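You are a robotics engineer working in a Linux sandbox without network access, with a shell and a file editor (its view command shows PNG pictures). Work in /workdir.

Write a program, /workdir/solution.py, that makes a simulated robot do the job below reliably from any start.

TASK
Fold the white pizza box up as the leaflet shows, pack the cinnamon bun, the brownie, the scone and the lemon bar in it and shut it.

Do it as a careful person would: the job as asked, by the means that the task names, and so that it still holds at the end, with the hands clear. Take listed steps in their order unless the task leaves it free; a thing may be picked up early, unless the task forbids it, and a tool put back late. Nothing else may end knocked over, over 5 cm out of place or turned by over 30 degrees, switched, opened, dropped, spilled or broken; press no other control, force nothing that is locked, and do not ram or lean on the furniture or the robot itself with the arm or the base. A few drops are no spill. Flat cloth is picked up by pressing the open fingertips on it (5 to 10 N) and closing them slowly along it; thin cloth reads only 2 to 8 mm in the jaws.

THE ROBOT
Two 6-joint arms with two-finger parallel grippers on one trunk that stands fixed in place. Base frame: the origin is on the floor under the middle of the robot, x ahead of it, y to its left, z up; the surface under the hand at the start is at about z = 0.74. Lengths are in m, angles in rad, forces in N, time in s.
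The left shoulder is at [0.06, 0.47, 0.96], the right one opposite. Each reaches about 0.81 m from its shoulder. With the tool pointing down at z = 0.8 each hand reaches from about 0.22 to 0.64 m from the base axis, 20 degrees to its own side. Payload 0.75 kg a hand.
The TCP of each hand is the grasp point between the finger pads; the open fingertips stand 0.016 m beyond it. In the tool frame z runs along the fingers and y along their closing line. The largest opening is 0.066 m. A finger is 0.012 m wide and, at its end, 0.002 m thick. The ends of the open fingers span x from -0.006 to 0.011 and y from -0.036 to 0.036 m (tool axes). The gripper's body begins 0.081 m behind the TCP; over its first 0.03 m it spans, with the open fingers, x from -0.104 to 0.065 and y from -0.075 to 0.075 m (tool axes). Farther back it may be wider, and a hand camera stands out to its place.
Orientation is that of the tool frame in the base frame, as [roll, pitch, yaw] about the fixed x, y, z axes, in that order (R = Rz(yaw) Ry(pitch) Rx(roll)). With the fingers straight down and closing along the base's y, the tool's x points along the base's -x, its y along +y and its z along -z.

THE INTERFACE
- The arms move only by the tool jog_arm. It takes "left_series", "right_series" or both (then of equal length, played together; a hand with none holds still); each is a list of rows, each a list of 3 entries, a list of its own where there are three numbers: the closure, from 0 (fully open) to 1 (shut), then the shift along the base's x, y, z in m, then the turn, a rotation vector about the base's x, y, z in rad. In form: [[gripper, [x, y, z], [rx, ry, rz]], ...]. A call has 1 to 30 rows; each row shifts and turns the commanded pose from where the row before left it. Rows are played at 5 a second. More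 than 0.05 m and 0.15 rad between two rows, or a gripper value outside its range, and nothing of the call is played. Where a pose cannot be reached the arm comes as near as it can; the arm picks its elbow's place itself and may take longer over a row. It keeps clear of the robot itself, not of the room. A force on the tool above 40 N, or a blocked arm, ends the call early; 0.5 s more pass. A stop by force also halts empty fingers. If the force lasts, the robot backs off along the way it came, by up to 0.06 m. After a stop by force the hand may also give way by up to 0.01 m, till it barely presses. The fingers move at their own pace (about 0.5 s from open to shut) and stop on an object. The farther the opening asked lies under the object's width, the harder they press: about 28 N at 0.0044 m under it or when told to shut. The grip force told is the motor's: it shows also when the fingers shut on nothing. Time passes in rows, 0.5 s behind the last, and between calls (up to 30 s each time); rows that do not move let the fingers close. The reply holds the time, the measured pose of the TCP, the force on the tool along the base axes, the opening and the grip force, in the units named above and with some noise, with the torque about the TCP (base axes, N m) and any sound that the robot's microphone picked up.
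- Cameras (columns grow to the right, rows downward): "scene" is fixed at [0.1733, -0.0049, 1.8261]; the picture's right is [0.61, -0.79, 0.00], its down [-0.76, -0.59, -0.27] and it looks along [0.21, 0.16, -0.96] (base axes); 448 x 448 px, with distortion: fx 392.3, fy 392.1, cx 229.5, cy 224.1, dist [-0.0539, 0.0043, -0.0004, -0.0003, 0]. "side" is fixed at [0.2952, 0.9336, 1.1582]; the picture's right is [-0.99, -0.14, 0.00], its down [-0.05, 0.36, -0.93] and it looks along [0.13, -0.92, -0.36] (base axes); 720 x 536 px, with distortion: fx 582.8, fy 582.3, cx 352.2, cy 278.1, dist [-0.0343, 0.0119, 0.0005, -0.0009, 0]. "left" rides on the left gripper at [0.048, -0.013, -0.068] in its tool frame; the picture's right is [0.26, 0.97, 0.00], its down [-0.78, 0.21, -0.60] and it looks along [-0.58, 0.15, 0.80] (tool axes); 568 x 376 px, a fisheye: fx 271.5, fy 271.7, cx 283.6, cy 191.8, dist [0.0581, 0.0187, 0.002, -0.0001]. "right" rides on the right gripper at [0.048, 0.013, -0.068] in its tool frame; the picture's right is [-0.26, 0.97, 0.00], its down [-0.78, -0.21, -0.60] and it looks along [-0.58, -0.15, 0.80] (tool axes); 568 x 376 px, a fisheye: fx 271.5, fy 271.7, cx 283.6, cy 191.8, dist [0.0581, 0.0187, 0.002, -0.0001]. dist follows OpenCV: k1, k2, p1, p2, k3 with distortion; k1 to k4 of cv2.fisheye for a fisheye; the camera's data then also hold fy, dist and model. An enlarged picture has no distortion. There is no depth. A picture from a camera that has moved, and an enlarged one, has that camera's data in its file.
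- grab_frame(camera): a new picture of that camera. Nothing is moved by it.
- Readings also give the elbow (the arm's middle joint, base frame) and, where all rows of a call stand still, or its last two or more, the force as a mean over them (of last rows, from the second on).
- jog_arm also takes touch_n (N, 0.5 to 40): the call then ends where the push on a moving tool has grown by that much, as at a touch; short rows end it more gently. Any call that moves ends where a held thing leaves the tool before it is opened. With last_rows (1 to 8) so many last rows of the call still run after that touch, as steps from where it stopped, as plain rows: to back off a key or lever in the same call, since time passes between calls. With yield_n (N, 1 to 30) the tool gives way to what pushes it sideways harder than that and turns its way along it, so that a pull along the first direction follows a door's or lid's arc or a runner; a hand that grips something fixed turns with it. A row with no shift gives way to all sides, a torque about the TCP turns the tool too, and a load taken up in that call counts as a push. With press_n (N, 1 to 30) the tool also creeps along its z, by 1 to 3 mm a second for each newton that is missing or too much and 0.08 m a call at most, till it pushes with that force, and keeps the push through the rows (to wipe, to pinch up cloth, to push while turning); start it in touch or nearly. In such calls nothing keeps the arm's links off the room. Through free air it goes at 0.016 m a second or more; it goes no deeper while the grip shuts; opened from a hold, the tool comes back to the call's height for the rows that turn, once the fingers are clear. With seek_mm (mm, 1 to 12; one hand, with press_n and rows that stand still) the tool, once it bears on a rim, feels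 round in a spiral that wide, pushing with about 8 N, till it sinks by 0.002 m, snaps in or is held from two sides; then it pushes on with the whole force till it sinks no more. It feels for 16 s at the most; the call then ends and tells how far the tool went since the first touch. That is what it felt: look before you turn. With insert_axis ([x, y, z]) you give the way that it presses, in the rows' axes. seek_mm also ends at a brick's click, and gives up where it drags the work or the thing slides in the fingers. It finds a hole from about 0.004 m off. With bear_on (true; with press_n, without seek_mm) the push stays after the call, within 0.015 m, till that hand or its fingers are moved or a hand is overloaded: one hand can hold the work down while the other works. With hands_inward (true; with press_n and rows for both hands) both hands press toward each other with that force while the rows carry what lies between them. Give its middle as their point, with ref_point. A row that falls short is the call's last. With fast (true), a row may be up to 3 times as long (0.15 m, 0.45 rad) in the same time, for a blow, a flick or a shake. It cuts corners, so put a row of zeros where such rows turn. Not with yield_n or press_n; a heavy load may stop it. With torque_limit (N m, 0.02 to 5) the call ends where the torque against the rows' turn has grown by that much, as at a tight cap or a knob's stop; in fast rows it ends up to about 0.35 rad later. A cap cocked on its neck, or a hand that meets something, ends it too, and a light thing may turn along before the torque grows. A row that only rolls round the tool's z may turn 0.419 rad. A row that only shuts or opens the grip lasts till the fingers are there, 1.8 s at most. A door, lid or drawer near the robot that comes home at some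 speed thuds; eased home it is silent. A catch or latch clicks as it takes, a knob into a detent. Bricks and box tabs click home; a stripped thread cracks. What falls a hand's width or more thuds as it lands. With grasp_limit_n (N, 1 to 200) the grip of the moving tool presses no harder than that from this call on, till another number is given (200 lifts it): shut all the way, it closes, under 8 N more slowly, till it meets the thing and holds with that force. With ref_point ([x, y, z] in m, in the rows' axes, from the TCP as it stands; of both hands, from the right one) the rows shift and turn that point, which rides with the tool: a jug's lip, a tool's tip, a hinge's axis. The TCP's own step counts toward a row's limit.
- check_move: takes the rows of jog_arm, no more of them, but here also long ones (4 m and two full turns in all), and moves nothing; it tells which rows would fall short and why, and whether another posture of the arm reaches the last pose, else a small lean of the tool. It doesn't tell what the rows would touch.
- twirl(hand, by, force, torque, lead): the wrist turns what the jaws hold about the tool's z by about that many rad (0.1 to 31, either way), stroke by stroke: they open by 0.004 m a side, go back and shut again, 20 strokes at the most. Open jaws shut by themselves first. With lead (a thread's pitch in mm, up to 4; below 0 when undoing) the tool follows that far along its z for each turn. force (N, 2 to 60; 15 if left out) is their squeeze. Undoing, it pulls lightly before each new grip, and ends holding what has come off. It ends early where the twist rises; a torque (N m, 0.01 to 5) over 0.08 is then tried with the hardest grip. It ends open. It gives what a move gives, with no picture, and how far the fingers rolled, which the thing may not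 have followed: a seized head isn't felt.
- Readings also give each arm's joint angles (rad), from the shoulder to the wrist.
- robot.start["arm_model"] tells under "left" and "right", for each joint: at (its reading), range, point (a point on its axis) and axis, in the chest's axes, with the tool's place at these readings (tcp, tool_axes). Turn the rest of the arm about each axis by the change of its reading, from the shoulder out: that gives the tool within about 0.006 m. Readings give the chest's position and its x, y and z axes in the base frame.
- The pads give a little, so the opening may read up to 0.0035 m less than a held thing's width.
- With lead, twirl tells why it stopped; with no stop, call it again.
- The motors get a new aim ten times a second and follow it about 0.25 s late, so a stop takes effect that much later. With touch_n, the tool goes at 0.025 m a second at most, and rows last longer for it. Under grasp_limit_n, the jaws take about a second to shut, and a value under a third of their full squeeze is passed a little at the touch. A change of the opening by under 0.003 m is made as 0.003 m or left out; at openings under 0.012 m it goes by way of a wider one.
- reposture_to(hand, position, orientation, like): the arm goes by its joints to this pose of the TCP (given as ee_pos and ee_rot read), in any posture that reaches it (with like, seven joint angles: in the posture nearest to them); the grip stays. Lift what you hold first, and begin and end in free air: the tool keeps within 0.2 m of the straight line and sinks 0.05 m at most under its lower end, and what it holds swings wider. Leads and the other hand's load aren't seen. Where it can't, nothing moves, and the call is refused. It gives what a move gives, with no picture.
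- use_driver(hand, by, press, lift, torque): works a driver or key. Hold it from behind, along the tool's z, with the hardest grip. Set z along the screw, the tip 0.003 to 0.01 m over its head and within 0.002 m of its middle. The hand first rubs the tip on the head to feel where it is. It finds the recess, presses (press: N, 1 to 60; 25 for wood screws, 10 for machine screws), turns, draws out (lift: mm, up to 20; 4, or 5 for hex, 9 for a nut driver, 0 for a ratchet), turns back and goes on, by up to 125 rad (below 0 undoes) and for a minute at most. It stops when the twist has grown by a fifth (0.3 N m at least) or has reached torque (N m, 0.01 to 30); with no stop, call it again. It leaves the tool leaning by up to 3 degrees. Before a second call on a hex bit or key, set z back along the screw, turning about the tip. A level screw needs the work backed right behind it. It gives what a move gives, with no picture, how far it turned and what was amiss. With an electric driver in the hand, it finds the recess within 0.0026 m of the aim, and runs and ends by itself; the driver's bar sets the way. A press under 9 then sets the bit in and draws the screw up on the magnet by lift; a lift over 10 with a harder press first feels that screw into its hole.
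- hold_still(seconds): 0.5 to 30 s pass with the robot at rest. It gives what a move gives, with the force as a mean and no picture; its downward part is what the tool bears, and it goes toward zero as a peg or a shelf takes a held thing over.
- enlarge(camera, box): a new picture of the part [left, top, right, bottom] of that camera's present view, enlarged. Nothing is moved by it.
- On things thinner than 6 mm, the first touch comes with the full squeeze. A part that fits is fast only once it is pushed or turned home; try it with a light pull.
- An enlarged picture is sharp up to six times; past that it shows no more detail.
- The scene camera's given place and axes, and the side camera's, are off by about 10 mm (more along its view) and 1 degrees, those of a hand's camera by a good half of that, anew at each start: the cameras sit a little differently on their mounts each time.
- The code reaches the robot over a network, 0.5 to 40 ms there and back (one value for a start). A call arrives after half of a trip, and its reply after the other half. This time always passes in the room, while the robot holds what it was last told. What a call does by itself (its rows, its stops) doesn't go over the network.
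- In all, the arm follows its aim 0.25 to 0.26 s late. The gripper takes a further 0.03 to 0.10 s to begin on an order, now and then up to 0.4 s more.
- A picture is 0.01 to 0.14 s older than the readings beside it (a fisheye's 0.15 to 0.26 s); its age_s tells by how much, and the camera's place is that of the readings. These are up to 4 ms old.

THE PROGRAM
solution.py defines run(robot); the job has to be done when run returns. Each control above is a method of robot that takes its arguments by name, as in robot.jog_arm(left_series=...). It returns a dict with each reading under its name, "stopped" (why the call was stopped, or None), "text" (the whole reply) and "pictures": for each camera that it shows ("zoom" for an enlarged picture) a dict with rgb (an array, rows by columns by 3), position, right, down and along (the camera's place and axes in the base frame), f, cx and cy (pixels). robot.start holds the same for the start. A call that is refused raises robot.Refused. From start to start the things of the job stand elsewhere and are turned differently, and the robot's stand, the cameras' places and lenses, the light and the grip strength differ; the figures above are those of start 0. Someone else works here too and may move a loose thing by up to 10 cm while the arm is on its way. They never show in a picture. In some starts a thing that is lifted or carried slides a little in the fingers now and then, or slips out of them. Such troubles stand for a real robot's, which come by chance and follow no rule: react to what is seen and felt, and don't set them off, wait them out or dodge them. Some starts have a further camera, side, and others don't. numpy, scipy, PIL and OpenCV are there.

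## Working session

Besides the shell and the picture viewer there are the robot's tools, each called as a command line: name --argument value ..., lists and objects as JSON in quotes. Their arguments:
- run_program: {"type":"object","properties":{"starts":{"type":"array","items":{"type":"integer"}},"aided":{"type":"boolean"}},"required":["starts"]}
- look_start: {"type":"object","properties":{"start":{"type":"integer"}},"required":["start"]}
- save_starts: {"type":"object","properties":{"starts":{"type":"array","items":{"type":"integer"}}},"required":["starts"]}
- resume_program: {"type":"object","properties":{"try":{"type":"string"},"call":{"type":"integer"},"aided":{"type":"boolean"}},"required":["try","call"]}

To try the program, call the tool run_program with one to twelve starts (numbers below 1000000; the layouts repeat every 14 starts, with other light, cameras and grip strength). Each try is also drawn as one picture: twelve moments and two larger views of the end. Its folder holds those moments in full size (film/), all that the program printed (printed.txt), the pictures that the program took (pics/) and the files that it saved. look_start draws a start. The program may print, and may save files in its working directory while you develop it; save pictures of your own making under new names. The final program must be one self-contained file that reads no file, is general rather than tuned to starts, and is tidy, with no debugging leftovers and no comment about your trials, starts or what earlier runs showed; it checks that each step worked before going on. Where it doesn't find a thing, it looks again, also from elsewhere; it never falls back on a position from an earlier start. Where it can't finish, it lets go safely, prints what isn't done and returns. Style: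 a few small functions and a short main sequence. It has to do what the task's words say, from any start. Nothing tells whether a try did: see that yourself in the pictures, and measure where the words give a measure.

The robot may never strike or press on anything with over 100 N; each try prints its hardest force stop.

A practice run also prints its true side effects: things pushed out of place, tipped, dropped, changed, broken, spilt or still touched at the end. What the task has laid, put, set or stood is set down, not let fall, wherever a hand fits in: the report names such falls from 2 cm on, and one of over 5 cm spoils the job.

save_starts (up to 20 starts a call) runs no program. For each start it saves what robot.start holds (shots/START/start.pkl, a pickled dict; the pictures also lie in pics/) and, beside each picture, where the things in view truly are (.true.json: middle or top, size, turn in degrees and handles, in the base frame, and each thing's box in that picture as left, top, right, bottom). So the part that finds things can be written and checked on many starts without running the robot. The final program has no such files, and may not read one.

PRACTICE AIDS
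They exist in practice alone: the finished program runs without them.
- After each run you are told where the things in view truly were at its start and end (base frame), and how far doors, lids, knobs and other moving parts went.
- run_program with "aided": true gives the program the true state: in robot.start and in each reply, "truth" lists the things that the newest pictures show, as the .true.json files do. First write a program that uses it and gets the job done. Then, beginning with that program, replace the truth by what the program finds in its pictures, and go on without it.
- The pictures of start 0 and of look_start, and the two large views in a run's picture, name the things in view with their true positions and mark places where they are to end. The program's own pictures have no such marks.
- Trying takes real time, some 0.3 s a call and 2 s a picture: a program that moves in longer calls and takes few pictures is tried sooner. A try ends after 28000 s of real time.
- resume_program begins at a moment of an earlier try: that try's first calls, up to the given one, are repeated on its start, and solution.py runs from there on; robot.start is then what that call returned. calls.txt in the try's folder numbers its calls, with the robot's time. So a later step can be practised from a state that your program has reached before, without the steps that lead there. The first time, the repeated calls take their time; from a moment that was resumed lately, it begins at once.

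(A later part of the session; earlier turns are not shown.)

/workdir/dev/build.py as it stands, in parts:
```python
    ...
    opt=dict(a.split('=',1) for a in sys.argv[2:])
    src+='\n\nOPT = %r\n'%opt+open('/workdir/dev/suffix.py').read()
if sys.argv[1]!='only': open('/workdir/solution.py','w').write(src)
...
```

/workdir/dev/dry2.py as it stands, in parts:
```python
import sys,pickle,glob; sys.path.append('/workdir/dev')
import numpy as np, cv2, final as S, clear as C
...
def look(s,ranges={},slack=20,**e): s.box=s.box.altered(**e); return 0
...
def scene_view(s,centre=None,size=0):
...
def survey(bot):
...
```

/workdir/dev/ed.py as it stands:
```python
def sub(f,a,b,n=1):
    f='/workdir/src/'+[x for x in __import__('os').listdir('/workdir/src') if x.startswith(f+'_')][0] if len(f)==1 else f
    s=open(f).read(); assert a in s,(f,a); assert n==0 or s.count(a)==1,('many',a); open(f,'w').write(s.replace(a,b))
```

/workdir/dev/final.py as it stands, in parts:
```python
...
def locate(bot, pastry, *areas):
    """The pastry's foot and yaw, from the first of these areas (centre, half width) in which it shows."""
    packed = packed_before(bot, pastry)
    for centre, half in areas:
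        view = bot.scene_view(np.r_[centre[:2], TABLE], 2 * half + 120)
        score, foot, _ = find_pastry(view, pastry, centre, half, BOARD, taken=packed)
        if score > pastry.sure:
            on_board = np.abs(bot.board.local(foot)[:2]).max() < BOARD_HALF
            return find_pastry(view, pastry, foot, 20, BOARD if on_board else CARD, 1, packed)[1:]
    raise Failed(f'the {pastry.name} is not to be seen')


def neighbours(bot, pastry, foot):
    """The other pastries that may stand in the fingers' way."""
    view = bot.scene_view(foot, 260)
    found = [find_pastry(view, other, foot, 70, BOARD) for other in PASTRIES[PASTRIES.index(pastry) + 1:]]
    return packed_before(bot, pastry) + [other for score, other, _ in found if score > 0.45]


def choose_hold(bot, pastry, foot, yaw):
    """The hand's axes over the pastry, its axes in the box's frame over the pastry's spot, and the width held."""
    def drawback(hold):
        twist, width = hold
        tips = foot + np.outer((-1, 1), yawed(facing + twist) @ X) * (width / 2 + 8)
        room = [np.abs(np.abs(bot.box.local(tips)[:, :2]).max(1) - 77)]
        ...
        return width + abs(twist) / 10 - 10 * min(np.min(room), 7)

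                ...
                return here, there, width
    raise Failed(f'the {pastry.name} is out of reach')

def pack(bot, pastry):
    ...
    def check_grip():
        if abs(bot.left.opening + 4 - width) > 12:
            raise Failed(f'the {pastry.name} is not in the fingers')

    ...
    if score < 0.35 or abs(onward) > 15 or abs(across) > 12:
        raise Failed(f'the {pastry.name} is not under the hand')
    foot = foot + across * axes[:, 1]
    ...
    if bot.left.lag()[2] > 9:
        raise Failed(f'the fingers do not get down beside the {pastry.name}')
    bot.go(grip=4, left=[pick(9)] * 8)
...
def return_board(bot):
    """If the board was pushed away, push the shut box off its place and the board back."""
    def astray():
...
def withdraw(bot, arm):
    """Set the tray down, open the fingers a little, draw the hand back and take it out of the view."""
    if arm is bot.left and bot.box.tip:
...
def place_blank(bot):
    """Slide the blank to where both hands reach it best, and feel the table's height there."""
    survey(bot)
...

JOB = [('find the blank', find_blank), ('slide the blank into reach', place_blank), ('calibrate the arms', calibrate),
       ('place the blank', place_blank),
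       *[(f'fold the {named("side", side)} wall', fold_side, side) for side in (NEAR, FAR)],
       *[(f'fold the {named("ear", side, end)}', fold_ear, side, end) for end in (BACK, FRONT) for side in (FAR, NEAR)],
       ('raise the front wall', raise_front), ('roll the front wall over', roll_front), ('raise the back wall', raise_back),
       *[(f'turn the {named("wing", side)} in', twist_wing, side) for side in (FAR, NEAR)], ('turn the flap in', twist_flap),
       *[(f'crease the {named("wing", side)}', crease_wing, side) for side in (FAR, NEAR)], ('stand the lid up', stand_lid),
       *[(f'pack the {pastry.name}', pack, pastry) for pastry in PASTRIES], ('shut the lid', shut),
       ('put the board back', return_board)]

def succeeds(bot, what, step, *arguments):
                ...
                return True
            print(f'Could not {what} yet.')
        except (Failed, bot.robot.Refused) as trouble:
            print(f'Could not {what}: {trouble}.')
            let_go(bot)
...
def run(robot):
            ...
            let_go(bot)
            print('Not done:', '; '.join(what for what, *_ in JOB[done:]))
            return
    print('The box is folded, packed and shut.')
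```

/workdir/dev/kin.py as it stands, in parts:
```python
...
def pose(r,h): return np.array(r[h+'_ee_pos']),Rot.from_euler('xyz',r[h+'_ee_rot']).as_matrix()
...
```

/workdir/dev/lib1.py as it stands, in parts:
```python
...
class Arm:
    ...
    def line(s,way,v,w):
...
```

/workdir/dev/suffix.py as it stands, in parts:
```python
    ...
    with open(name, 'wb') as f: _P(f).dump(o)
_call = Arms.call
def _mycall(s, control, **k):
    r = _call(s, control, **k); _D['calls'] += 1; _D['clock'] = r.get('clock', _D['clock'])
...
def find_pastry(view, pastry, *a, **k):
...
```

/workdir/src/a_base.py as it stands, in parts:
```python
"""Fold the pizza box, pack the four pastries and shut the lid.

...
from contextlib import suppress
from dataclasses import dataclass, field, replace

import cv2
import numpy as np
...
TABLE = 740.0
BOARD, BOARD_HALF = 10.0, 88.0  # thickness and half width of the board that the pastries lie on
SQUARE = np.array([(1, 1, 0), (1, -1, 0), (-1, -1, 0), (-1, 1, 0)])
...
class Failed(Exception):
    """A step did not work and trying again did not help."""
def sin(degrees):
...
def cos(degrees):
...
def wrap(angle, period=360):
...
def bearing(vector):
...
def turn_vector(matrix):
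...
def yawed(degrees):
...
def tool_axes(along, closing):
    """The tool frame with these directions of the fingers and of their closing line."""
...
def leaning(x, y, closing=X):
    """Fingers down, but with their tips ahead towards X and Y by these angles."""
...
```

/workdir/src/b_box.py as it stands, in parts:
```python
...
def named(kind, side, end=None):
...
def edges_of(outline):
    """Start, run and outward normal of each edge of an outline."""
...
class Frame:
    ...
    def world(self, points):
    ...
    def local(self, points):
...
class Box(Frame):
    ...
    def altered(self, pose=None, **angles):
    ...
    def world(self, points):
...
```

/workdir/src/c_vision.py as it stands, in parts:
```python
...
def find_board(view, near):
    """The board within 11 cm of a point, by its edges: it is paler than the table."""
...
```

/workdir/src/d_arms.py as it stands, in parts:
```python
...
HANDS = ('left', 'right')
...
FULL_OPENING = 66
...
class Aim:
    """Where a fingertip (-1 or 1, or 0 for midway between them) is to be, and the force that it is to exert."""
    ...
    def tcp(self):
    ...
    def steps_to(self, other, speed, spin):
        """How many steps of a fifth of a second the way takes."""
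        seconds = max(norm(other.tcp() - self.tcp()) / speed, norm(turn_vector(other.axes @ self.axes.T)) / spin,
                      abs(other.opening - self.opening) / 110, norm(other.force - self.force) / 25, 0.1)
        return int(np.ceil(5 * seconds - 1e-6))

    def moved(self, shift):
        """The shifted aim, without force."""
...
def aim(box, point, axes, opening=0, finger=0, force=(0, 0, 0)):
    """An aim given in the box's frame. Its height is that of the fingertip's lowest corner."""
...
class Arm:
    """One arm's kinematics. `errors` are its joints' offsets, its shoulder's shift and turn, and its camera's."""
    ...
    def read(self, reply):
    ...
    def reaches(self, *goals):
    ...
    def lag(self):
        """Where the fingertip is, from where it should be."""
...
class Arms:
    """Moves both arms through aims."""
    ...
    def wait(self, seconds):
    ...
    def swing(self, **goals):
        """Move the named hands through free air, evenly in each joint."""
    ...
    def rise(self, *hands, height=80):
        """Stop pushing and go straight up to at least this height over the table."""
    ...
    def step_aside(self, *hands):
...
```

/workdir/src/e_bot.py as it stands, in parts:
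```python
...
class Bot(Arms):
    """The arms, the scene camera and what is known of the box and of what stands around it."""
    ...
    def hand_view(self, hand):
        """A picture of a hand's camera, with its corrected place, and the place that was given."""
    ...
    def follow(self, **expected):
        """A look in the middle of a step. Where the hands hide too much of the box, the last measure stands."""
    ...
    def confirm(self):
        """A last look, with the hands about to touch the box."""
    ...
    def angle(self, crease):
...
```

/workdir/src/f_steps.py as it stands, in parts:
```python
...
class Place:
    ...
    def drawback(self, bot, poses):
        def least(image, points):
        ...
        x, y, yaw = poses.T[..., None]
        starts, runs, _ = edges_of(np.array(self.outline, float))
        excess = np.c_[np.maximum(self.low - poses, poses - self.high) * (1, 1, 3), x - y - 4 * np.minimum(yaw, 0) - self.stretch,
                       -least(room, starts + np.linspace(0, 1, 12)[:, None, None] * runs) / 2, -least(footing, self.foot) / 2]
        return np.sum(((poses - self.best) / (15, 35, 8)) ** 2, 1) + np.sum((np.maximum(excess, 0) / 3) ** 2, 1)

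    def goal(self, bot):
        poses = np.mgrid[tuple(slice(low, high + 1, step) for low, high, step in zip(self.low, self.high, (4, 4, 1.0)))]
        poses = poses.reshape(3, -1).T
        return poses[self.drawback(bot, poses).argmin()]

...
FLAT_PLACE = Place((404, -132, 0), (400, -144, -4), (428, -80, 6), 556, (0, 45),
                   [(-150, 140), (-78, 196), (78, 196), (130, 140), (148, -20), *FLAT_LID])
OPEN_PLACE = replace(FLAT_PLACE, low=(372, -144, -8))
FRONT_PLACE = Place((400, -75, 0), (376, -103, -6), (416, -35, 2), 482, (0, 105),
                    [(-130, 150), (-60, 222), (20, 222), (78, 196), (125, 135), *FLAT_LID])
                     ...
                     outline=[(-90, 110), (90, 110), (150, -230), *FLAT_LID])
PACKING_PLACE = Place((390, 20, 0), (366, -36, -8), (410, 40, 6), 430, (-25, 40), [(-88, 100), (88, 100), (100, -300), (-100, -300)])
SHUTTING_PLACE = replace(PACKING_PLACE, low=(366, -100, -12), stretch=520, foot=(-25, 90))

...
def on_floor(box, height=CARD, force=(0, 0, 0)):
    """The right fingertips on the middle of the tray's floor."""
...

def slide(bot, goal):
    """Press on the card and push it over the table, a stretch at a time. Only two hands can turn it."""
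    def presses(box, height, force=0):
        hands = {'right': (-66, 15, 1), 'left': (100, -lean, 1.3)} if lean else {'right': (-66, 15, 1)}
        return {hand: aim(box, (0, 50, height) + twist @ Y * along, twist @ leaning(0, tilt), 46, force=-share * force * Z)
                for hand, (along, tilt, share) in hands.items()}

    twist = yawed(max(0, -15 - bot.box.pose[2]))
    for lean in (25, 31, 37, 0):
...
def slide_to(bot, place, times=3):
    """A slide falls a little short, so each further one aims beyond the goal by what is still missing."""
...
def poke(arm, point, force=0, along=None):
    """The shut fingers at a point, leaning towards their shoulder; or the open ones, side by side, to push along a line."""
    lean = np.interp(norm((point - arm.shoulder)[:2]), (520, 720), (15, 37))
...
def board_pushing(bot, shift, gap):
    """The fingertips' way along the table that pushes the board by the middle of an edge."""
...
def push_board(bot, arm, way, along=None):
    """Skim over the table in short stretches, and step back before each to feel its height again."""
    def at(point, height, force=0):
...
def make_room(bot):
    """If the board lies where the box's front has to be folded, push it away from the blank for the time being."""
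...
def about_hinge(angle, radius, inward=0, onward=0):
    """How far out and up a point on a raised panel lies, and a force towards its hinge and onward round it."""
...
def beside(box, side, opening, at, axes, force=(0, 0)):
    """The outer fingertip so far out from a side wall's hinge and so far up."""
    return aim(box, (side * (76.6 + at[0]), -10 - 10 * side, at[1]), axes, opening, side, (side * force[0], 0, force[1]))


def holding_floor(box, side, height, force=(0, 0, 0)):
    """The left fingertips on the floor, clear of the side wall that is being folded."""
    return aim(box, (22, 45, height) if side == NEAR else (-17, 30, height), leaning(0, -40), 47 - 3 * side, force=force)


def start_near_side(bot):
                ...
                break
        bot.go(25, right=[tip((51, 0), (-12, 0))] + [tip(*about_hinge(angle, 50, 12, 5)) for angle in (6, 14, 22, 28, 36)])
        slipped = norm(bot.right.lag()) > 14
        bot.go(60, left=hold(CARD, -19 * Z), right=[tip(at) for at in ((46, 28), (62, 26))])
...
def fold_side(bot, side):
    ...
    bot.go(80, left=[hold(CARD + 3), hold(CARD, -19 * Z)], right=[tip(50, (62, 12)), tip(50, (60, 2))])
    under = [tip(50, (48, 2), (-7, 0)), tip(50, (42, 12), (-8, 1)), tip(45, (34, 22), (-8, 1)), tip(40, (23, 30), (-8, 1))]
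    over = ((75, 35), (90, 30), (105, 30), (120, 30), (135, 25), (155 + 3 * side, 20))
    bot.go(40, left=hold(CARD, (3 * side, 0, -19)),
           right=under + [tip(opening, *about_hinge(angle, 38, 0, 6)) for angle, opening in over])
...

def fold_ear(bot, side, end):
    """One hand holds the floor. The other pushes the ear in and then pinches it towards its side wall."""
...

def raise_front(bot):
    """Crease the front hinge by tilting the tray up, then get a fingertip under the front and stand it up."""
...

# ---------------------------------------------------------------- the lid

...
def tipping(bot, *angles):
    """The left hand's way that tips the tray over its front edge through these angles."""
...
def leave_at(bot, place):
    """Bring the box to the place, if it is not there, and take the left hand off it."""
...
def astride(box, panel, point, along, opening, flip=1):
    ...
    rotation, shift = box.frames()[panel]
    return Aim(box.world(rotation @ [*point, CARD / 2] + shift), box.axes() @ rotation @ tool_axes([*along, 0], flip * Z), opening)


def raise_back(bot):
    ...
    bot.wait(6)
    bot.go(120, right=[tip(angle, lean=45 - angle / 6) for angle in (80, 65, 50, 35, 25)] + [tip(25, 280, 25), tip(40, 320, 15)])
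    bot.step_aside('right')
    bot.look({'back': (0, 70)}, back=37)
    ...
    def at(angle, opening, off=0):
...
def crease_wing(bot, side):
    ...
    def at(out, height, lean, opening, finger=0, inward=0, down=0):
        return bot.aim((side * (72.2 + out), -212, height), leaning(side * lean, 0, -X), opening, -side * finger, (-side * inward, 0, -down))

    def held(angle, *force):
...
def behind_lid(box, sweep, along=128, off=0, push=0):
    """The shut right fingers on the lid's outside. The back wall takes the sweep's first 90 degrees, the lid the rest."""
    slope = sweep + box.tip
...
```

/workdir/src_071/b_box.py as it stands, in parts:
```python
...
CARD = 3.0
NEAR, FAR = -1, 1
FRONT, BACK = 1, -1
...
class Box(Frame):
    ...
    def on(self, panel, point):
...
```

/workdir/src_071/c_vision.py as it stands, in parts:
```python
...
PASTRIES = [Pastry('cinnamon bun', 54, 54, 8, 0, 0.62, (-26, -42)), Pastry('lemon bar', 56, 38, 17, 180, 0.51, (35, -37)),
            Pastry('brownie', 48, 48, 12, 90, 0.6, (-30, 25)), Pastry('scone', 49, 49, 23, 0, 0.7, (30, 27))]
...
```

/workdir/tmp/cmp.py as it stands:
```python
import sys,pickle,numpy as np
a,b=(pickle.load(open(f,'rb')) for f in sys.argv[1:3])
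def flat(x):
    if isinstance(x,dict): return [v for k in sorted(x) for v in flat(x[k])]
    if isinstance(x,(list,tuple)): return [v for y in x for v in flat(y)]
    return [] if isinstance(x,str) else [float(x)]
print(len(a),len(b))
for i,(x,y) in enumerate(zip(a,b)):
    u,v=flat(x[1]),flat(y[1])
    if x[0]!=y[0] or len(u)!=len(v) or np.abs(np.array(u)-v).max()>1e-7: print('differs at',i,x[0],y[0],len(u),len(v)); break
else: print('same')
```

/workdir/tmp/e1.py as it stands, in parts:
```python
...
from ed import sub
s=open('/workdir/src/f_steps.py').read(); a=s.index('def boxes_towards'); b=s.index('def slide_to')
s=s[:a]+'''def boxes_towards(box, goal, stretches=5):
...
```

```bash
cd /workdir && cat > tmp/e73.py <<'EOF'
import sys; sys.path.append('/workdir/dev')
from ed import sub
sub('d', '''        seconds = max(norm(other.tcp() - self.tcp()) / speed, norm(turn_vector(other.axes @ self.axes.T)) / spin,
                      abs(other.opening - self.opening) / 110, norm(other.force - self.force) / 25, 0.1)
        return int(np.ceil(5 * seconds - 1e-6))
''', '''        return int(np.ceil(max(5 * norm(other.tcp() - self.tcp()) / speed,
                               5 * norm(turn_vector(other.axes @ self.axes.T)) / spin,
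                               abs(other.opening - self.opening) / 22, norm(other.force - self.force) / 5, 0.5)))
''')
sub('f', '''        starts, runs, _ = edges_of(np.array(self.outline, float))
        excess = np.c_[np.maximum(self.low - poses, poses - self.high) * (1, 1, 3), x - y - 4 * np.minimum(yaw, 0) - self.stretch,
                       -least(room, starts + np.linspace(0, 1, 12)[:, None, None] * runs) / 2, -least(footing, self.foot) / 2]
''', '''        starts, runs, _ = edges_of(np.array(self.outline, float))
        excess = np.c_[np.maximum(self.low - poses, poses - self.high) * (1, 1, 3),
                       x - y - 4 * np.minimum(yaw, 0) - self.stretch,
                       -least(room, starts + np.linspace(0, 1, 12)[:, None, None] * runs) / 2,
                       -least(footing, self.foot) / 2]
''')
sub('f', '''        poses = np.mgrid[tuple(slice(low, high + 1, step) for low, high, step in zip(self.low, self.high, (4, 4, 1.0)))]
        poses = poses.reshape(3, -1).T
''', '''        poses = np.mgrid[tuple(map(slice, self.low, np.add(self.high, 1), (4, 4, 1.0)))].reshape(3, -1).T
''')
sub('f', '''430, (-25, 40), [(-88, 100), (88, 100), (100, -300), (-100, -300)])''', '''430, (-25, 40),
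                      [(-88, 100), (88, 100), (100, -300), (-100, -300)])''')
sub('f', '''def slide(bot, goal):
    """Press on the card and push it over the table, a stretch at a time. Only two hands can turn it."""
    def presses(box, height, force=0):
        hands = {'right': (-66, 15, 1), 'left': (100, -lean, 1.3)} if lean else {'right': (-66, 15, 1)}
        return {hand: aim(box, (0, 50, height) + twist @ Y * along, twist @ leaning(0, tilt), 46, force=-share * force * Z)
                for hand, (along, tilt, share) in hands.items()}
''', '''def slide(bot, goal):
    """Press on the card and push it over the table, a stretch at a time. Only two hands can turn it."""
    def presses(box, height, force=0):
        def press(along, tilt, newtons):
            return aim(box, (0, 50, height) + twist @ Y * along, twist @ leaning(0, tilt), 46, force=-newtons * Z)

        return {'right': press(-66, 15, force), **({'left': press(100, -lean, 1.3 * force)} if lean else {})}
''')
sub('f', '''"""The shut fingers at a point, leaning towards their shoulder; or the open ones, side by side, to push along a line."""''',
 '''"""The shut fingers at a point, leaning towards their shoulder; or the open ones, abreast, to push along a line."""''')
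sub('f', '''    return aim(box, (side * (76.6 + at[0]), -10 - 10 * side, at[1]), axes, opening, side, (side * force[0], 0, force[1]))
''', '''    point = side * (76.6 + at[0]), -10 - 10 * side, at[1]
    return aim(box, point, axes, opening, side, (side * force[0], 0, force[1]))
''')
sub('f', '''    return aim(box, (22, 45, height) if side == NEAR else (-17, 30, height), leaning(0, -40), 47 - 3 * side, force=force)
''', '''    point = (22, 45, height) if side == NEAR else (-17, 30, height)
    return aim(box, point, leaning(0, -40), 47 - 3 * side, force=force)
''')
sub('f', '''        bot.go(25, right=[tip((51, 0), (-12, 0))] + [tip(*about_hinge(angle, 50, 12, 5)) for angle in (6, 14, 22, 28, 36)])
''', '''        lifting = [tip(*about_hinge(angle, 50, 12, 5)) for angle in (6, 14, 22, 28, 36)]
        bot.go(25, right=[tip((51, 0), (-12, 0)), *lifting])
''')
sub('f', '''    under = [tip(50, (48, 2), (-7, 0)), tip(50, (42, 12), (-8, 1)), tip(45, (34, 22), (-8, 1)), tip(40, (23, 30), (-8, 1))]
''', '''    under = [tip(50, (48, 2), (-7, 0)), tip(50, (42, 12), (-8, 1)), tip(45, (34, 22), (-8, 1)),
             tip(40, (23, 30), (-8, 1))]
''')
old=open('/workdir/src/f_steps.py').read()
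def between(a,b): 
    s=open('/workdir/src/f_steps.py').read(); i=s.index(a); return s[i:s.index(b,i)]
sub('f', between('def fold_ear(', 'def raise_front('), '''def at_ear(box, side, end, lean):
    """A maker of aims for a fingertip so far inward of a side wall and so far beyond its end."""
    def tip(inward, along, height, opening, finger, force=(0, 0)):
        point = side * (76.6 - inward), end * (78.2 + along), height
        return aim(box, point, leaning(*lean), opening, finger * side, (-side * force[0], end * force[1], 0))

    return tip


def fold_ear(bot, side, end):
    """One hand holds the floor. The other pushes the ear in and then pinches it towards its side wall."""
    def hold(height, force=(0, 0, 0)):
        if end == FRONT:
            return on_floor(bot.box, height, force)
        return bot.aim((0, 40, height), leaning(0, -40), 55, force=force)

    def go(speed, lean, *way):
        bot.go(speed, **{hand: [at_ear(bot.box, side, end, lean, *at) for at in way]})

    name, wall = named('ear', side, end), named('side', side)
    hand, holder = HANDS if end == FRONT else HANDS[::-1]
    outside, clear = ((-3 * side, -28), (0, -28)) if end == FRONT else ((-3 * side, 8), (0, 5))
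    pushing, pinching = ((0, -30), (0, -30)) if end == FRONT else (outside, clear)
    slide_to(bot, FRONT_PLACE if end == FRONT else OPEN_PLACE)
    bot.swing(**{holder: hold(80), hand: at_ear(bot.box, side, end, outside, -37, 45, 80, 55, 1)})
    bot.confirm()
    bot.go(**{holder: [hold(12), hold(CARD, -18 * Z)]})
    if bot.angle(name) < 45:
        go(80, outside, (-37, 45, 20, 55, 1), (-24, 45, 9, 40, 1))
        go(40, pushing, *[(46 * sin(angle) - 2, 46 * cos(angle) + 7 * sin(angle), 9, 25, 1,
                           (3 * cos(angle), -3 * sin(angle))) for angle in range(0, 101, 20)])
        bot.wait(4)
        go(100, clear, (46, 25, 12, 25, 1), (40, 40, 68, 25, 1))
    go(100, clear, (38, 58, 68, 64, -1), (38, 50, 16, 64, -1))
    go(50, pinching, (40, 20, 16, 64, -1), (40, 0, 16, 64, -1, (0, -3)), (38, -18, 16, 58, -1, (0, -3)),
       (33, -30, 16, 45, -1, (0, -2)), (22, -36, 16, 23, -1))
    bot.wait(6)
    go(80, pinching, (38, -20, 16, 60, -1), (40, 10, 20, 62, -1), (40, 20, 68, 62, -1))
    bot.rise(*HANDS)
    bot.step_aside(*HANDS)
    bot.look({name: (-45, 120), wall: (60, 110)}, **{name: 88})
    return bot.angle(name) > 80


''')
sub('f', between('def at_ear(', 'def fold_ear('), '''def at_ear(box, side, end, lean, inward, along, height, opening, finger, force=(0, 0)):
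    """A fingertip so far inward of a side wall and so far beyond its end."""
    point = side * (76.6 - inward), end * (78.2 + along), height
    return aim(box, point, leaning(*lean), opening, finger * side, (-side * force[0], end * force[1], 0))


''')
sub('f', between('def raise_front(', '# ---------------------------------------------------------------- the lid'), '''def start_front(bot):
    """Hold the flat front down and tilt the tray up by the near wall, till a crease stays."""
    def hold(height, force=(0, 0, 0)):
        return bot.aim((0, 112, height), leaning(0, -32), 50, force=force)

    def wall(tilt, opening, height=26, lift=0):
        point = (-76.6 - height * cos(bot.angle('near side')), 81.6 - 106 * cos(tilt) + height * sin(tilt),
                 106 * sin(tilt) + height * cos(tilt))
        return bot.aim(point, leaning(6, 12 - tilt / 3), opening, force=lift * Z)

    bot.swing(left=hold(80), right=wall(0, 40, 80))
    bot.confirm()
    bot.go(150, left=[hold(10), hold(CARD, -14 * Z)], right=wall(0, 40))
    bot.go(grip=12, right=[wall(0, 0)] * 2)
    bot.go(60, carrying=True, right=[wall(tilt, 0, lift=2) for tilt in (8, 16, 24, 34)])
    bot.wait(4)
    bot.go(60, right=[wall(24, 0), wall(15, 0)])
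    bot.rise('left')
    bot.go(60, right=[wall(8, 0), wall(1, 0), wall(1, 30), wall(0, 30, 75)])
    bot.look({'front': (0, 30)}, front=13)


def raise_front(bot):
    """The right hand holds the floor. A left fingertip gets under the front and stands it up."""
    def tip(at, force=(0, 0), opening=55):
        return bot.aim((-20, 81.6 + at[0], at[1]), leaning(0, -25, Y), opening, 1, (0, *force))

    slide_to(bot, FRONT_PLACE)
    if bot.angle('front') < 8:
        start_front(bot)
    bot.swing(left=tip((124, 80)), right=on_floor(bot.box, 75))
    bot.confirm()
    bot.go(150, left=[tip((124, 10)), tip((118, 3))], right=[on_floor(bot.box, 10), on_floor(bot.box, CARD, -18 * Z)])
    up = ((15, 92), (30, 92), (45, 90), (60, 86), (75, 78), (92, 68))
    bot.go(50, left=[tip((94, 4), (-2, 0))] + [tip(*about_hinge(angle, radius, 0, 3)) for angle, radius in up])
    bot.wait(5)
    back = ((70, 85), (50, 100), (42, 125))
    bot.go(80, left=[tip(*about_hinge(angle, radius)) for angle, radius in back] + [tip((118, 130), opening=20)])
    bot.rise('right', height=75)
    bot.look({'front': (0, 80)}, front=49)
    return bot.angle('front') > 35


def over_front(box, y, z, lean, opening, force=(0, 0)):
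    """The inner one of the left fingertips, which stand astride the front wall."""
    return aim(box, (-20, y, z), leaning(8, -lean, Y), opening, -1, (0, *force))


def roll_over(bot):
    """With the right hand on the floor, roll the wall's top and the inner wall over the ears."""
    def tip(*how):
        return over_front(bot.box, *how)

    bot.swing(left=tip(175, 120, 27, 50), right=on_floor(bot.box, 75))
    bot.look({'front': (20, 95), 'rim': (0, 100), 'inner': (0, 100)})
    bot.go(150, right=[on_floor(bot.box, 75), on_floor(bot.box, 10), on_floor(bot.box, CARD, -18 * Z)])
    bot.go(left=[tip(175, 120, 27, 50), tip(165, 62, 27, 50)])
    bot.go(50, left=[tip(150, 62, 27, 50), tip(120, 80, 27, 50, (-1, 0)), tip(84, 92, 27, 50, (-2, 0)),
                     tip(62, 88, 25, 55, (-2, -2)), tip(46, 78, 24, 58, (-1, -4)), tip(36, 66, 22, 60, (0, -5))])
    bot.wait(5)
    for step in (tip(54, 77, 25, 50, (1, -3)), tip(54, 60, 25, 44, (0, -5)), tip(53, 45, 15, 37, (1, -7))):
        bot.go(30, left=step)
        bot.wait(1)
    away = ((-18, 25, 27), (-30, 62, 30), (-90, 100, 20))
    bot.go(80, right=[on_floor(bot.box)] + [bot.aim((0, y, z), leaning(0, lean), 46) for y, z, lean in away])
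    bot.go(30, left=tip(58, 34, 8, 28, (1, -6)))
    bot.follow(front=88, rim=90, inner=55)


def lock_front(bot):
    """Squeeze the two walls together and push the tabs home. Tells how thick the wall has become."""
    def tip(*how):
        return over_front(bot.box, *how)

    for lean in (-7, -10, -13):
        bot.go(30, left=tip(59, 12, lean, 28, (0, -3)))
        bot.go(30, grip=200, left=[tip(66, 10, lean, 10), tip(74, 10, lean, 0)])
        bot.wait(2)
        if bot.left.opening < 11:
            break
    bot.go(30, grip=9, left=[tip(78, 10, 0, 0)] * 2)
    bot.wait(2)
    bot.go(15, left=tip(78, 8, 0, 0, (0, -15)))
    bot.wait(2)
    thickness = bot.left.opening
    bot.go(60, left=[tip(78, 12, 0, 0)] + [tip(55, 12, 0, 46)] * 4 + [tip(55, 80, 5, 46)])
    return thickness


def roll_front(bot):
    roll_over(bot)
    thickness = lock_front(bot)
    bot.step_aside(*HANDS)
    walls = 'near side', 'far side'
    bot.look(dict.fromkeys(walls, (75, 100)), front=89, rim=80, inner=99, **dict.fromkeys(walls, 89))
    return 6 < thickness < 11


''')
sub('f', '''    return Aim(box.world(rotation @ [*point, CARD / 2] + shift), box.axes() @ rotation @ tool_axes([*along, 0], flip * Z), opening)
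''', '''    axes = box.axes() @ rotation @ tool_axes([*along, 0], flip * Z)
    return Aim(box.world(rotation @ [*point, CARD / 2] + shift), axes, opening)
''')
sub('f', '''    bot.go(120, right=[tip(angle, lean=45 - angle / 6) for angle in (80, 65, 50, 35, 25)] + [tip(25, 280, 25), tip(40, 320, 15)])
''', '''    back = [tip(angle, lean=45 - angle / 6) for angle in (80, 65, 50, 35, 25)]
    bot.go(120, right=back + [tip(25, 280, 25), tip(40, 320, 15)])
''')
sub('f', '''        return bot.aim((side * (72.2 + out), -212, height), leaning(side * lean, 0, -X), opening, -side * finger, (-side * inward, 0, -down))
''', '''        point = side * (72.2 + out), -212, height
        return bot.aim(point, leaning(side * lean, 0, -X), opening, -side * finger, (-side * inward, 0, -down))
''')
sub('f', '''"""The shut right fingers on the lid's outside. The back wall takes the sweep's first 90 degrees, the lid the rest."""''',
 '''"""The shut fingers on the lid's outside. The back wall takes the sweep's first 90 degrees, the lid the rest."""''')
EOF
python3 tmp/e73.py; cat > src/g_end.py <<'EOF'
# ---------------------------------------------------------------- packing

def packed_before(bot, pastry):
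    return [bot.box.world([*other.spot, 20]) for other in PASTRIES[:PASTRIES.index(pastry)]]


def views_of(bot, areas):
    """The scene camera's view of each area (centre, half width), and then the left hand's view of the first."""
    for centre, half in areas:
        yield bot.scene_view(np.r_[centre[:2], TABLE], 2 * half + 120), centre, half
    centre, half = areas[0]
    over = np.r_[centre[:2], TABLE + 170]
    facing = yawed(bearing(over - bot.left.shoulder) + 90)
    bot.swing(left=Aim(over + 45 * facing @ Y, facing @ leaning(0, -25, -X), FULL_OPENING))
    view, _ = bot.hand_view('left')
    bot.step_aside('left')
    yield view, centre, half


def locate(bot, pastry, *areas):
    """The pastry's foot and yaw, from the first view in which it shows."""
    packed = packed_before(bot, pastry)
    for view, centre, half in views_of(bot, areas):
        score, foot, _ = find_pastry(view, pastry, centre, half, BOARD, taken=packed)
        if score > pastry.sure:
            on_board = np.abs(bot.board.local(foot)[:2]).max() < BOARD_HALF
            return find_pastry(view, pastry, foot, 20, BOARD if on_board else CARD, 1, packed)[1:]
    raise Failed(f'the {pastry.name} is not to be seen')


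def neighbours(bot, pastry, foot):
    """The other pastries that may stand in the fingers' way."""
    view = bot.scene_view(foot, 260)
    found = [find_pastry(view, other, foot, 70, BOARD) for other in PASTRIES[PASTRIES.index(pastry) + 1:]]
    return packed_before(bot, pastry) + [other for score, other, _ in found if score > 0.45]


def choose_hold(bot, pastry, foot, yaw):
    """The hand's axes over the pastry, its axes in the box's frame over the pastry's spot, and the width held."""
    def drawback(hold):
        twist, width = hold
        tips = foot + np.outer((-1, 1), yawed(facing + twist) @ X) * (width / 2 + 8)
        room = [np.abs(np.abs(bot.box.local(tips)[:, :2]).max(1) - 77)]
        room += [norm((tips - other)[:, :2], axis=1) - 27 for other in others]
        return width + abs(twist) / 10 - 10 * min(np.min(room), 7)

    others = neighbours(bot, pastry, foot)
    facing = bearing(foot - bot.left.shoulder) + 90
    twists = wrap(np.array([90, 0]) + yaw - facing, 180) if pastry.period else (0, -25, 25, -50, 50)
    for twist, width in sorted(zip(twists, [pastry.width] + [pastry.length] * 4), key=drawback):
        for lean in (15, 20, 25, 30, 35):
            here, there = (yawed(angle) @ leaning(0, -lean) for angle in (facing + twist, 90 * (width > pastry.width)))
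            if bot.left.reaches(Aim(foot - 6 * yawed(facing) @ Y, here), bot.aim(np.r_[pastry.spot, 0] + 6 * X, there)):
                return here, there, width
    raise Failed(f'the {pastry.name} is out of reach')


def check_grip(bot, pastry, width):
    if abs(bot.left.opening + 4 - width) > 12:
        raise Failed(f'the {pastry.name} is not in the fingers')


def take(bot, pastry, foot, axes, width):
    """Centre the fingers on the pastry by the hand's camera and close them lightly. Tells where they are."""
    def over(height):
        return Aim(foot + height * Z, axes, min(width + 18, FULL_OPENING))

    bot.swing(left=over(80))
    bot.go(left=[over(50), over(36)])
    score, seen, _ = find_pastry(bot.hand_view('left')[0], pastry, foot, 25, foot[2] - TABLE, 1)
    onward, across, _ = (seen - foot) @ axes
    if score < 0.35 or abs(onward) > 15 or abs(across) > 12:
        raise Failed(f'the {pastry.name} is not under the hand')
    foot = foot + across * axes[:, 1]
    bot.go(left=[over(36), over(25), over(9)])
    if bot.left.lag()[2] > 9:
        raise Failed(f'the fingers do not get down beside the {pastry.name}')
    grip = Aim(foot + 9 * Z, axes)
    bot.go(grip=4, left=[grip] * 8)
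    check_grip(bot, pastry, width)
    return grip


def carry(bot, pastry, grip, axes, width):
    """Take the pastry to its spot and set it down there; if that fails, set it back where it was."""
    def over(height, opening=0):
        return bot.aim((*pastry.spot, CARD + height), axes, opening)

    try:
        bot.go(150, carrying=True, left=[grip.moved(63 * Z), over(82)])
        check_grip(bot, pastry, width)
        seen_freely = bot.box
        if bot.follow() < 20:
            bot.box = seen_freely
        bot.go(100, carrying=True, left=[over(82), over(30)])
        bot.go(40, carrying=True, left=over(11))
    except Failed:
        if bot.left.opening > width / 2:
            bot.rise('left')
            bot.go(80, left=[grip.moved(63 * Z), grip.moved(2 * Z)])
        raise
    bot.go(left=[over(11, width + 7)] * 3 + [over(82, width + 7)])


def pack(bot, pastry):
    bot.look({'back': (0, 70)})
    leave_at(bot, PACKING_PLACE)
    between = (bot.box.pose + bot.board.pose) / 2
    foot, yaw = locate(bot, pastry, (bot.board.pose, 110), (bot.box.pose, 50), (between, 330))
    axes, axes_in_box, width = choose_hold(bot, pastry, foot, yaw)
    carry(bot, pastry, take(bot, pastry, foot, axes, width), axes_in_box, width)
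    bot.step_aside('left')
    bot.look()
    foot, _ = locate(bot, pastry, (bot.box.pose, 50))
    return np.abs(bot.box.local(foot)[:2] - pastry.spot).max() < 15


# ---------------------------------------------------------------- shutting

def on_lid(bot, sweep, push=0, along=75, off=0):
    return behind_lid(bot.box, sweep, along, off, push)


def on_rim(bot, y, z, lean, force=(0, 0)):
    """The left fingertips abreast, on or over the front wall."""
    return bot.aim((0, y, z), leaning(0, -lean, -X), 50, force=(0, *force))


def lower_lid(bot):
    """The left hand holds the front wall down while the right one swings the lid over, till the flap is at the wall."""
    lid, rim = partial(on_lid, bot), partial(on_rim, bot)
    start = bot.angle('back') + 0.7 * bot.angle('lid')
    bot.swing(left=rim(75, 90, 45), right=lid(start, 0, 200, 35))
    bot.confirm()
    bot.go(grip=200, left=[rim(75, 57, 45), rim(75, 53, 45, (0, -6))], right=lid(start, 0, 128, 25))
    up = [lid(sweep, 0, 128) for sweep in np.linspace(start, max(start, 85), 4)]
    bot.go(120, right=up + [lid(95, 0, 100), lid(103, 1, 80), lid(110, 1), lid(120, 2)])
    bot.go(40, right=[lid(sweep, 2.5) for sweep in (128, 136, 144, 150)])
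    bot.go(left=[rim(78, 60, 45), rim(120, 65, 40), rim(122, 88, 18)])
    bot.go(40, right=lid(157, 2.5))
    bot.follow(back=90, lid=67, flap=min(bot.angle('flap'), 60))


def tuck_flap(bot):
    """The left hand bends the flap in behind the front wall, and the right one pushes the lid down after it."""
    def edge(flap, push=0, off=0):
        _, y, z = bot.box.altered(flap=flap).on('flap', [0, -325.8, 0])
        return rim(y + 5 + off, z + np.interp(flap, (15, 50), (2, -13)), 18, (-push, 0))

    lid, rim = partial(on_lid, bot), partial(on_rim, bot)
    start = min(bot.angle('flap'), 60)
    bot.go(60, left=[edge(start, 0, 14), edge(start), edge((start + 70) / 2)])
    bot.go(30, left=[edge(70, 1), edge(85, 3), edge(100, 4.5)], right=[lid(157, push) for push in (3, 3.5, 4)])
    bot.wait(1)
    bot.follow(flap=98)
    bot.go(25, left=rim(73, 54, 20, (-4.5, 0)), right=lid(159, 4))
    bot.wait(1)
    bot.go(15, left=rim(74, 54, 24, (-4.5, 0)), right=[lid(164, 8), lid(170, 10)])
    bot.wait(1)
    bot.go(60, left=[rim(95, 62, 26), rim(92, 100, 35)], right=lid(170, 5))
    bot.follow(lid=83, flap=85)


def press_lid(bot):
    """Press the lid's front home and take the hands off."""
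    lid, rim = partial(on_lid, bot), partial(on_rim, bot)
    bot.go(60, left=[rim(60, 95, 40), rim(60, 70, 40, (0, -2)), rim(60, 53, 40, (0, -7))],
           right=[lid(170, 5), lid(170, 5), lid(177, 2)])
    bot.wait(5)
    bot.go(right=[bot.right.aim.moved(0), bot.right.aim.moved([0, -40, 80])])
    bot.wait(3)
    bot.go(left=[rim(60, 62, 40), rim(110, 120, 32)])
    bot.step_aside(*HANDS)


def shut(bot):
    leave_at(bot, SHUTTING_PLACE)
    lower_lid(bot)
    tuck_flap(bot)
    press_lid(bot)
    bot.look({'lid': (45, 100), 'back': (40, 93), 'flap': (0, 90)}, 30, back=87, lid=93)
    return bot.angle('lid') + bot.angle('back') > 168


def push_box_back(bot, distance):
    """Push the shut box by its front wall."""
    way = ((20, 90), (20, 20), (-distance, 20), (20 - distance, 25))
    over, *along = (poke(bot.left, bot.box.world([0, 84 + y, z])) for y, z in way)
    bot.swing(left=over)
    bot.go(50, left=along)
    bot.rise('left', height=110)
    bot.step_aside('left')
    bot.box.pose = np.r_[bot.box.world(-distance * Y)[:2], bot.box.pose[2]]
    bot.look(slack=30)


def return_board(bot):
    """If the board was pushed away, push the shut box off its place and the board back."""
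    def astray():
        bot.board = find_board(bot.scene_view(), bot.board.pose)
        return (bot.board_home.pose - bot.board.pose) * [1, 1, 0]

    def clear_after(distance):
        corners = bot.board_home.local(bot.box.world(85 * SQUARE - distance * Y))
        return np.abs(corners[:, :2]).max(1).min() > BOARD_HALF

    if not bot.board_home:
        return True
    distance = next(filter(clear_after, range(0, 200, 10)), 0)
    if distance:
        push_box_back(bot, distance)
    push_board(bot, bot.left, board_pushing(bot, astray(), 30))
    bot.step_aside('left')
    bot.board.pose[:2] = bot.board_home.pose[:2]
    return norm(astray()) < 30


# ---------------------------------------------------------------- the job

def withdraw(bot, arm):
    """Set the tray down, open the fingers a little, draw the hand back and take it out of the view."""
    if arm is bot.left and bot.box.tip:
        bot.go(left=tipping(bot, 0))
    loose = replace(arm.aim.moved(0), opening=max(arm.aim.opening, min(arm.opening + 14, FULL_OPENING)))
    bot.go(**{arm.name: [loose, loose, loose.moved(-60 * loose.axes[:, 2])]})
    bot.rise(arm.name, height=130)
    bot.step_aside(arm.name)


def let_go(bot):
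    for arm in (bot.right, bot.left):
        for _ in range(3):
            with suppress(Failed, bot.robot.Refused):
                withdraw(bot, arm)
                break


def place_blank(bot):
    """Slide the blank to where both hands reach it best, and feel the table's height there."""
    survey(bot)
    if not make_room(bot):
        return False
    slide(bot, FLAT_PLACE.goal(bot))
    slide_to(bot, FLAT_PLACE, 6)
    return norm((bot.box.pose - FLAT_PLACE.goal(bot)) * (1, 1, 2)) < 35


JOB = [('find the blank', find_blank),
       ('slide the blank into reach', place_blank),
       ('calibrate the arms', calibrate),
       ('place the blank', place_blank),
       *[(f'fold the {named("side", side)} wall', fold_side, side) for side in (NEAR, FAR)],
       *[(f'fold the {named("ear", side, end)}', fold_ear, side, end) for end in (BACK, FRONT) for side in (FAR, NEAR)],
       ('raise the front wall', raise_front),
       ('roll the front wall over', roll_front),
       ('raise the back wall', raise_back),
       *[(f'turn the {named("wing", side)} in', twist_wing, side) for side in (FAR, NEAR)],
       ('turn the flap in', twist_flap),
       *[(f'crease the {named("wing", side)}', crease_wing, side) for side in (FAR, NEAR)],
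       ('stand the lid up', stand_lid),
       *[(f'pack the {pastry.name}', pack, pastry) for pastry in PASTRIES],
       ('shut the lid', shut),
       ('put the board back', return_board)]


def succeeds(bot, what, step, *arguments):
    """Try a step till its own check says that it has worked, five times at most."""
    for _ in range(5):
        try:
            if step(bot, *arguments):
                return True
            print(f'Could not {what} yet.')
        except (Failed, bot.robot.Refused) as trouble:
            print(f'Could not {what}: {trouble}.')
            let_go(bot)
            bot.follow()
    return False


def run(robot):
    bot = Bot(robot)
    for done, job in enumerate(JOB):
        if not succeeds(bot, *job):
            let_go(bot)
            print('Not done:', '; '.join(what for what, *_ in JOB[done:]))
            return
    print('The box is folded, packed and shut.')
EOF
python3 - <<'EOF'
import sys; sys.path.append('/workdir/dev')
from ed import sub
sub('a', "from dataclasses import dataclass, field, replace\n", "from dataclasses import dataclass, field, replace\nfrom functools import partial\n")
sub('/workdir/dev/suffix.py', "_call = Arms.call\n", """_read = Arm.read
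def _myread(s, reply):
    _read(s, reply); s.load = np.r_[reply[s.name + '_contact_force'], 1000 * np.array(reply[s.name + '_torque'])]
Arm.read = _myread
_call = Arms.call
""")
EOF
python3 dev/build.py only; awk 'length>120{print FILENAME":"FNR":"$0}' src/*.py; (REC=tmp/b10.pkl python3 dev/dry2.py 10 > tmp/d10.txt 2>&1 & REC=tmp/b3.pkl python3 dev/dry2.py 3 > tmp/d3.txt 2>&1; wait; tail -n 2 tmp/d10.txt | cut -c1-200); python3 tmp/cmp.py tmp/a10.pkl tmp/b10.pkl; python3 tmp/cmp.py tmp/a3.pkl tmp/b3.pkl
```

```text
   push [639.9 222.4 740. ] [550.5  89.7 740. ]
total 945.6
463 463
same
328 328
same
```

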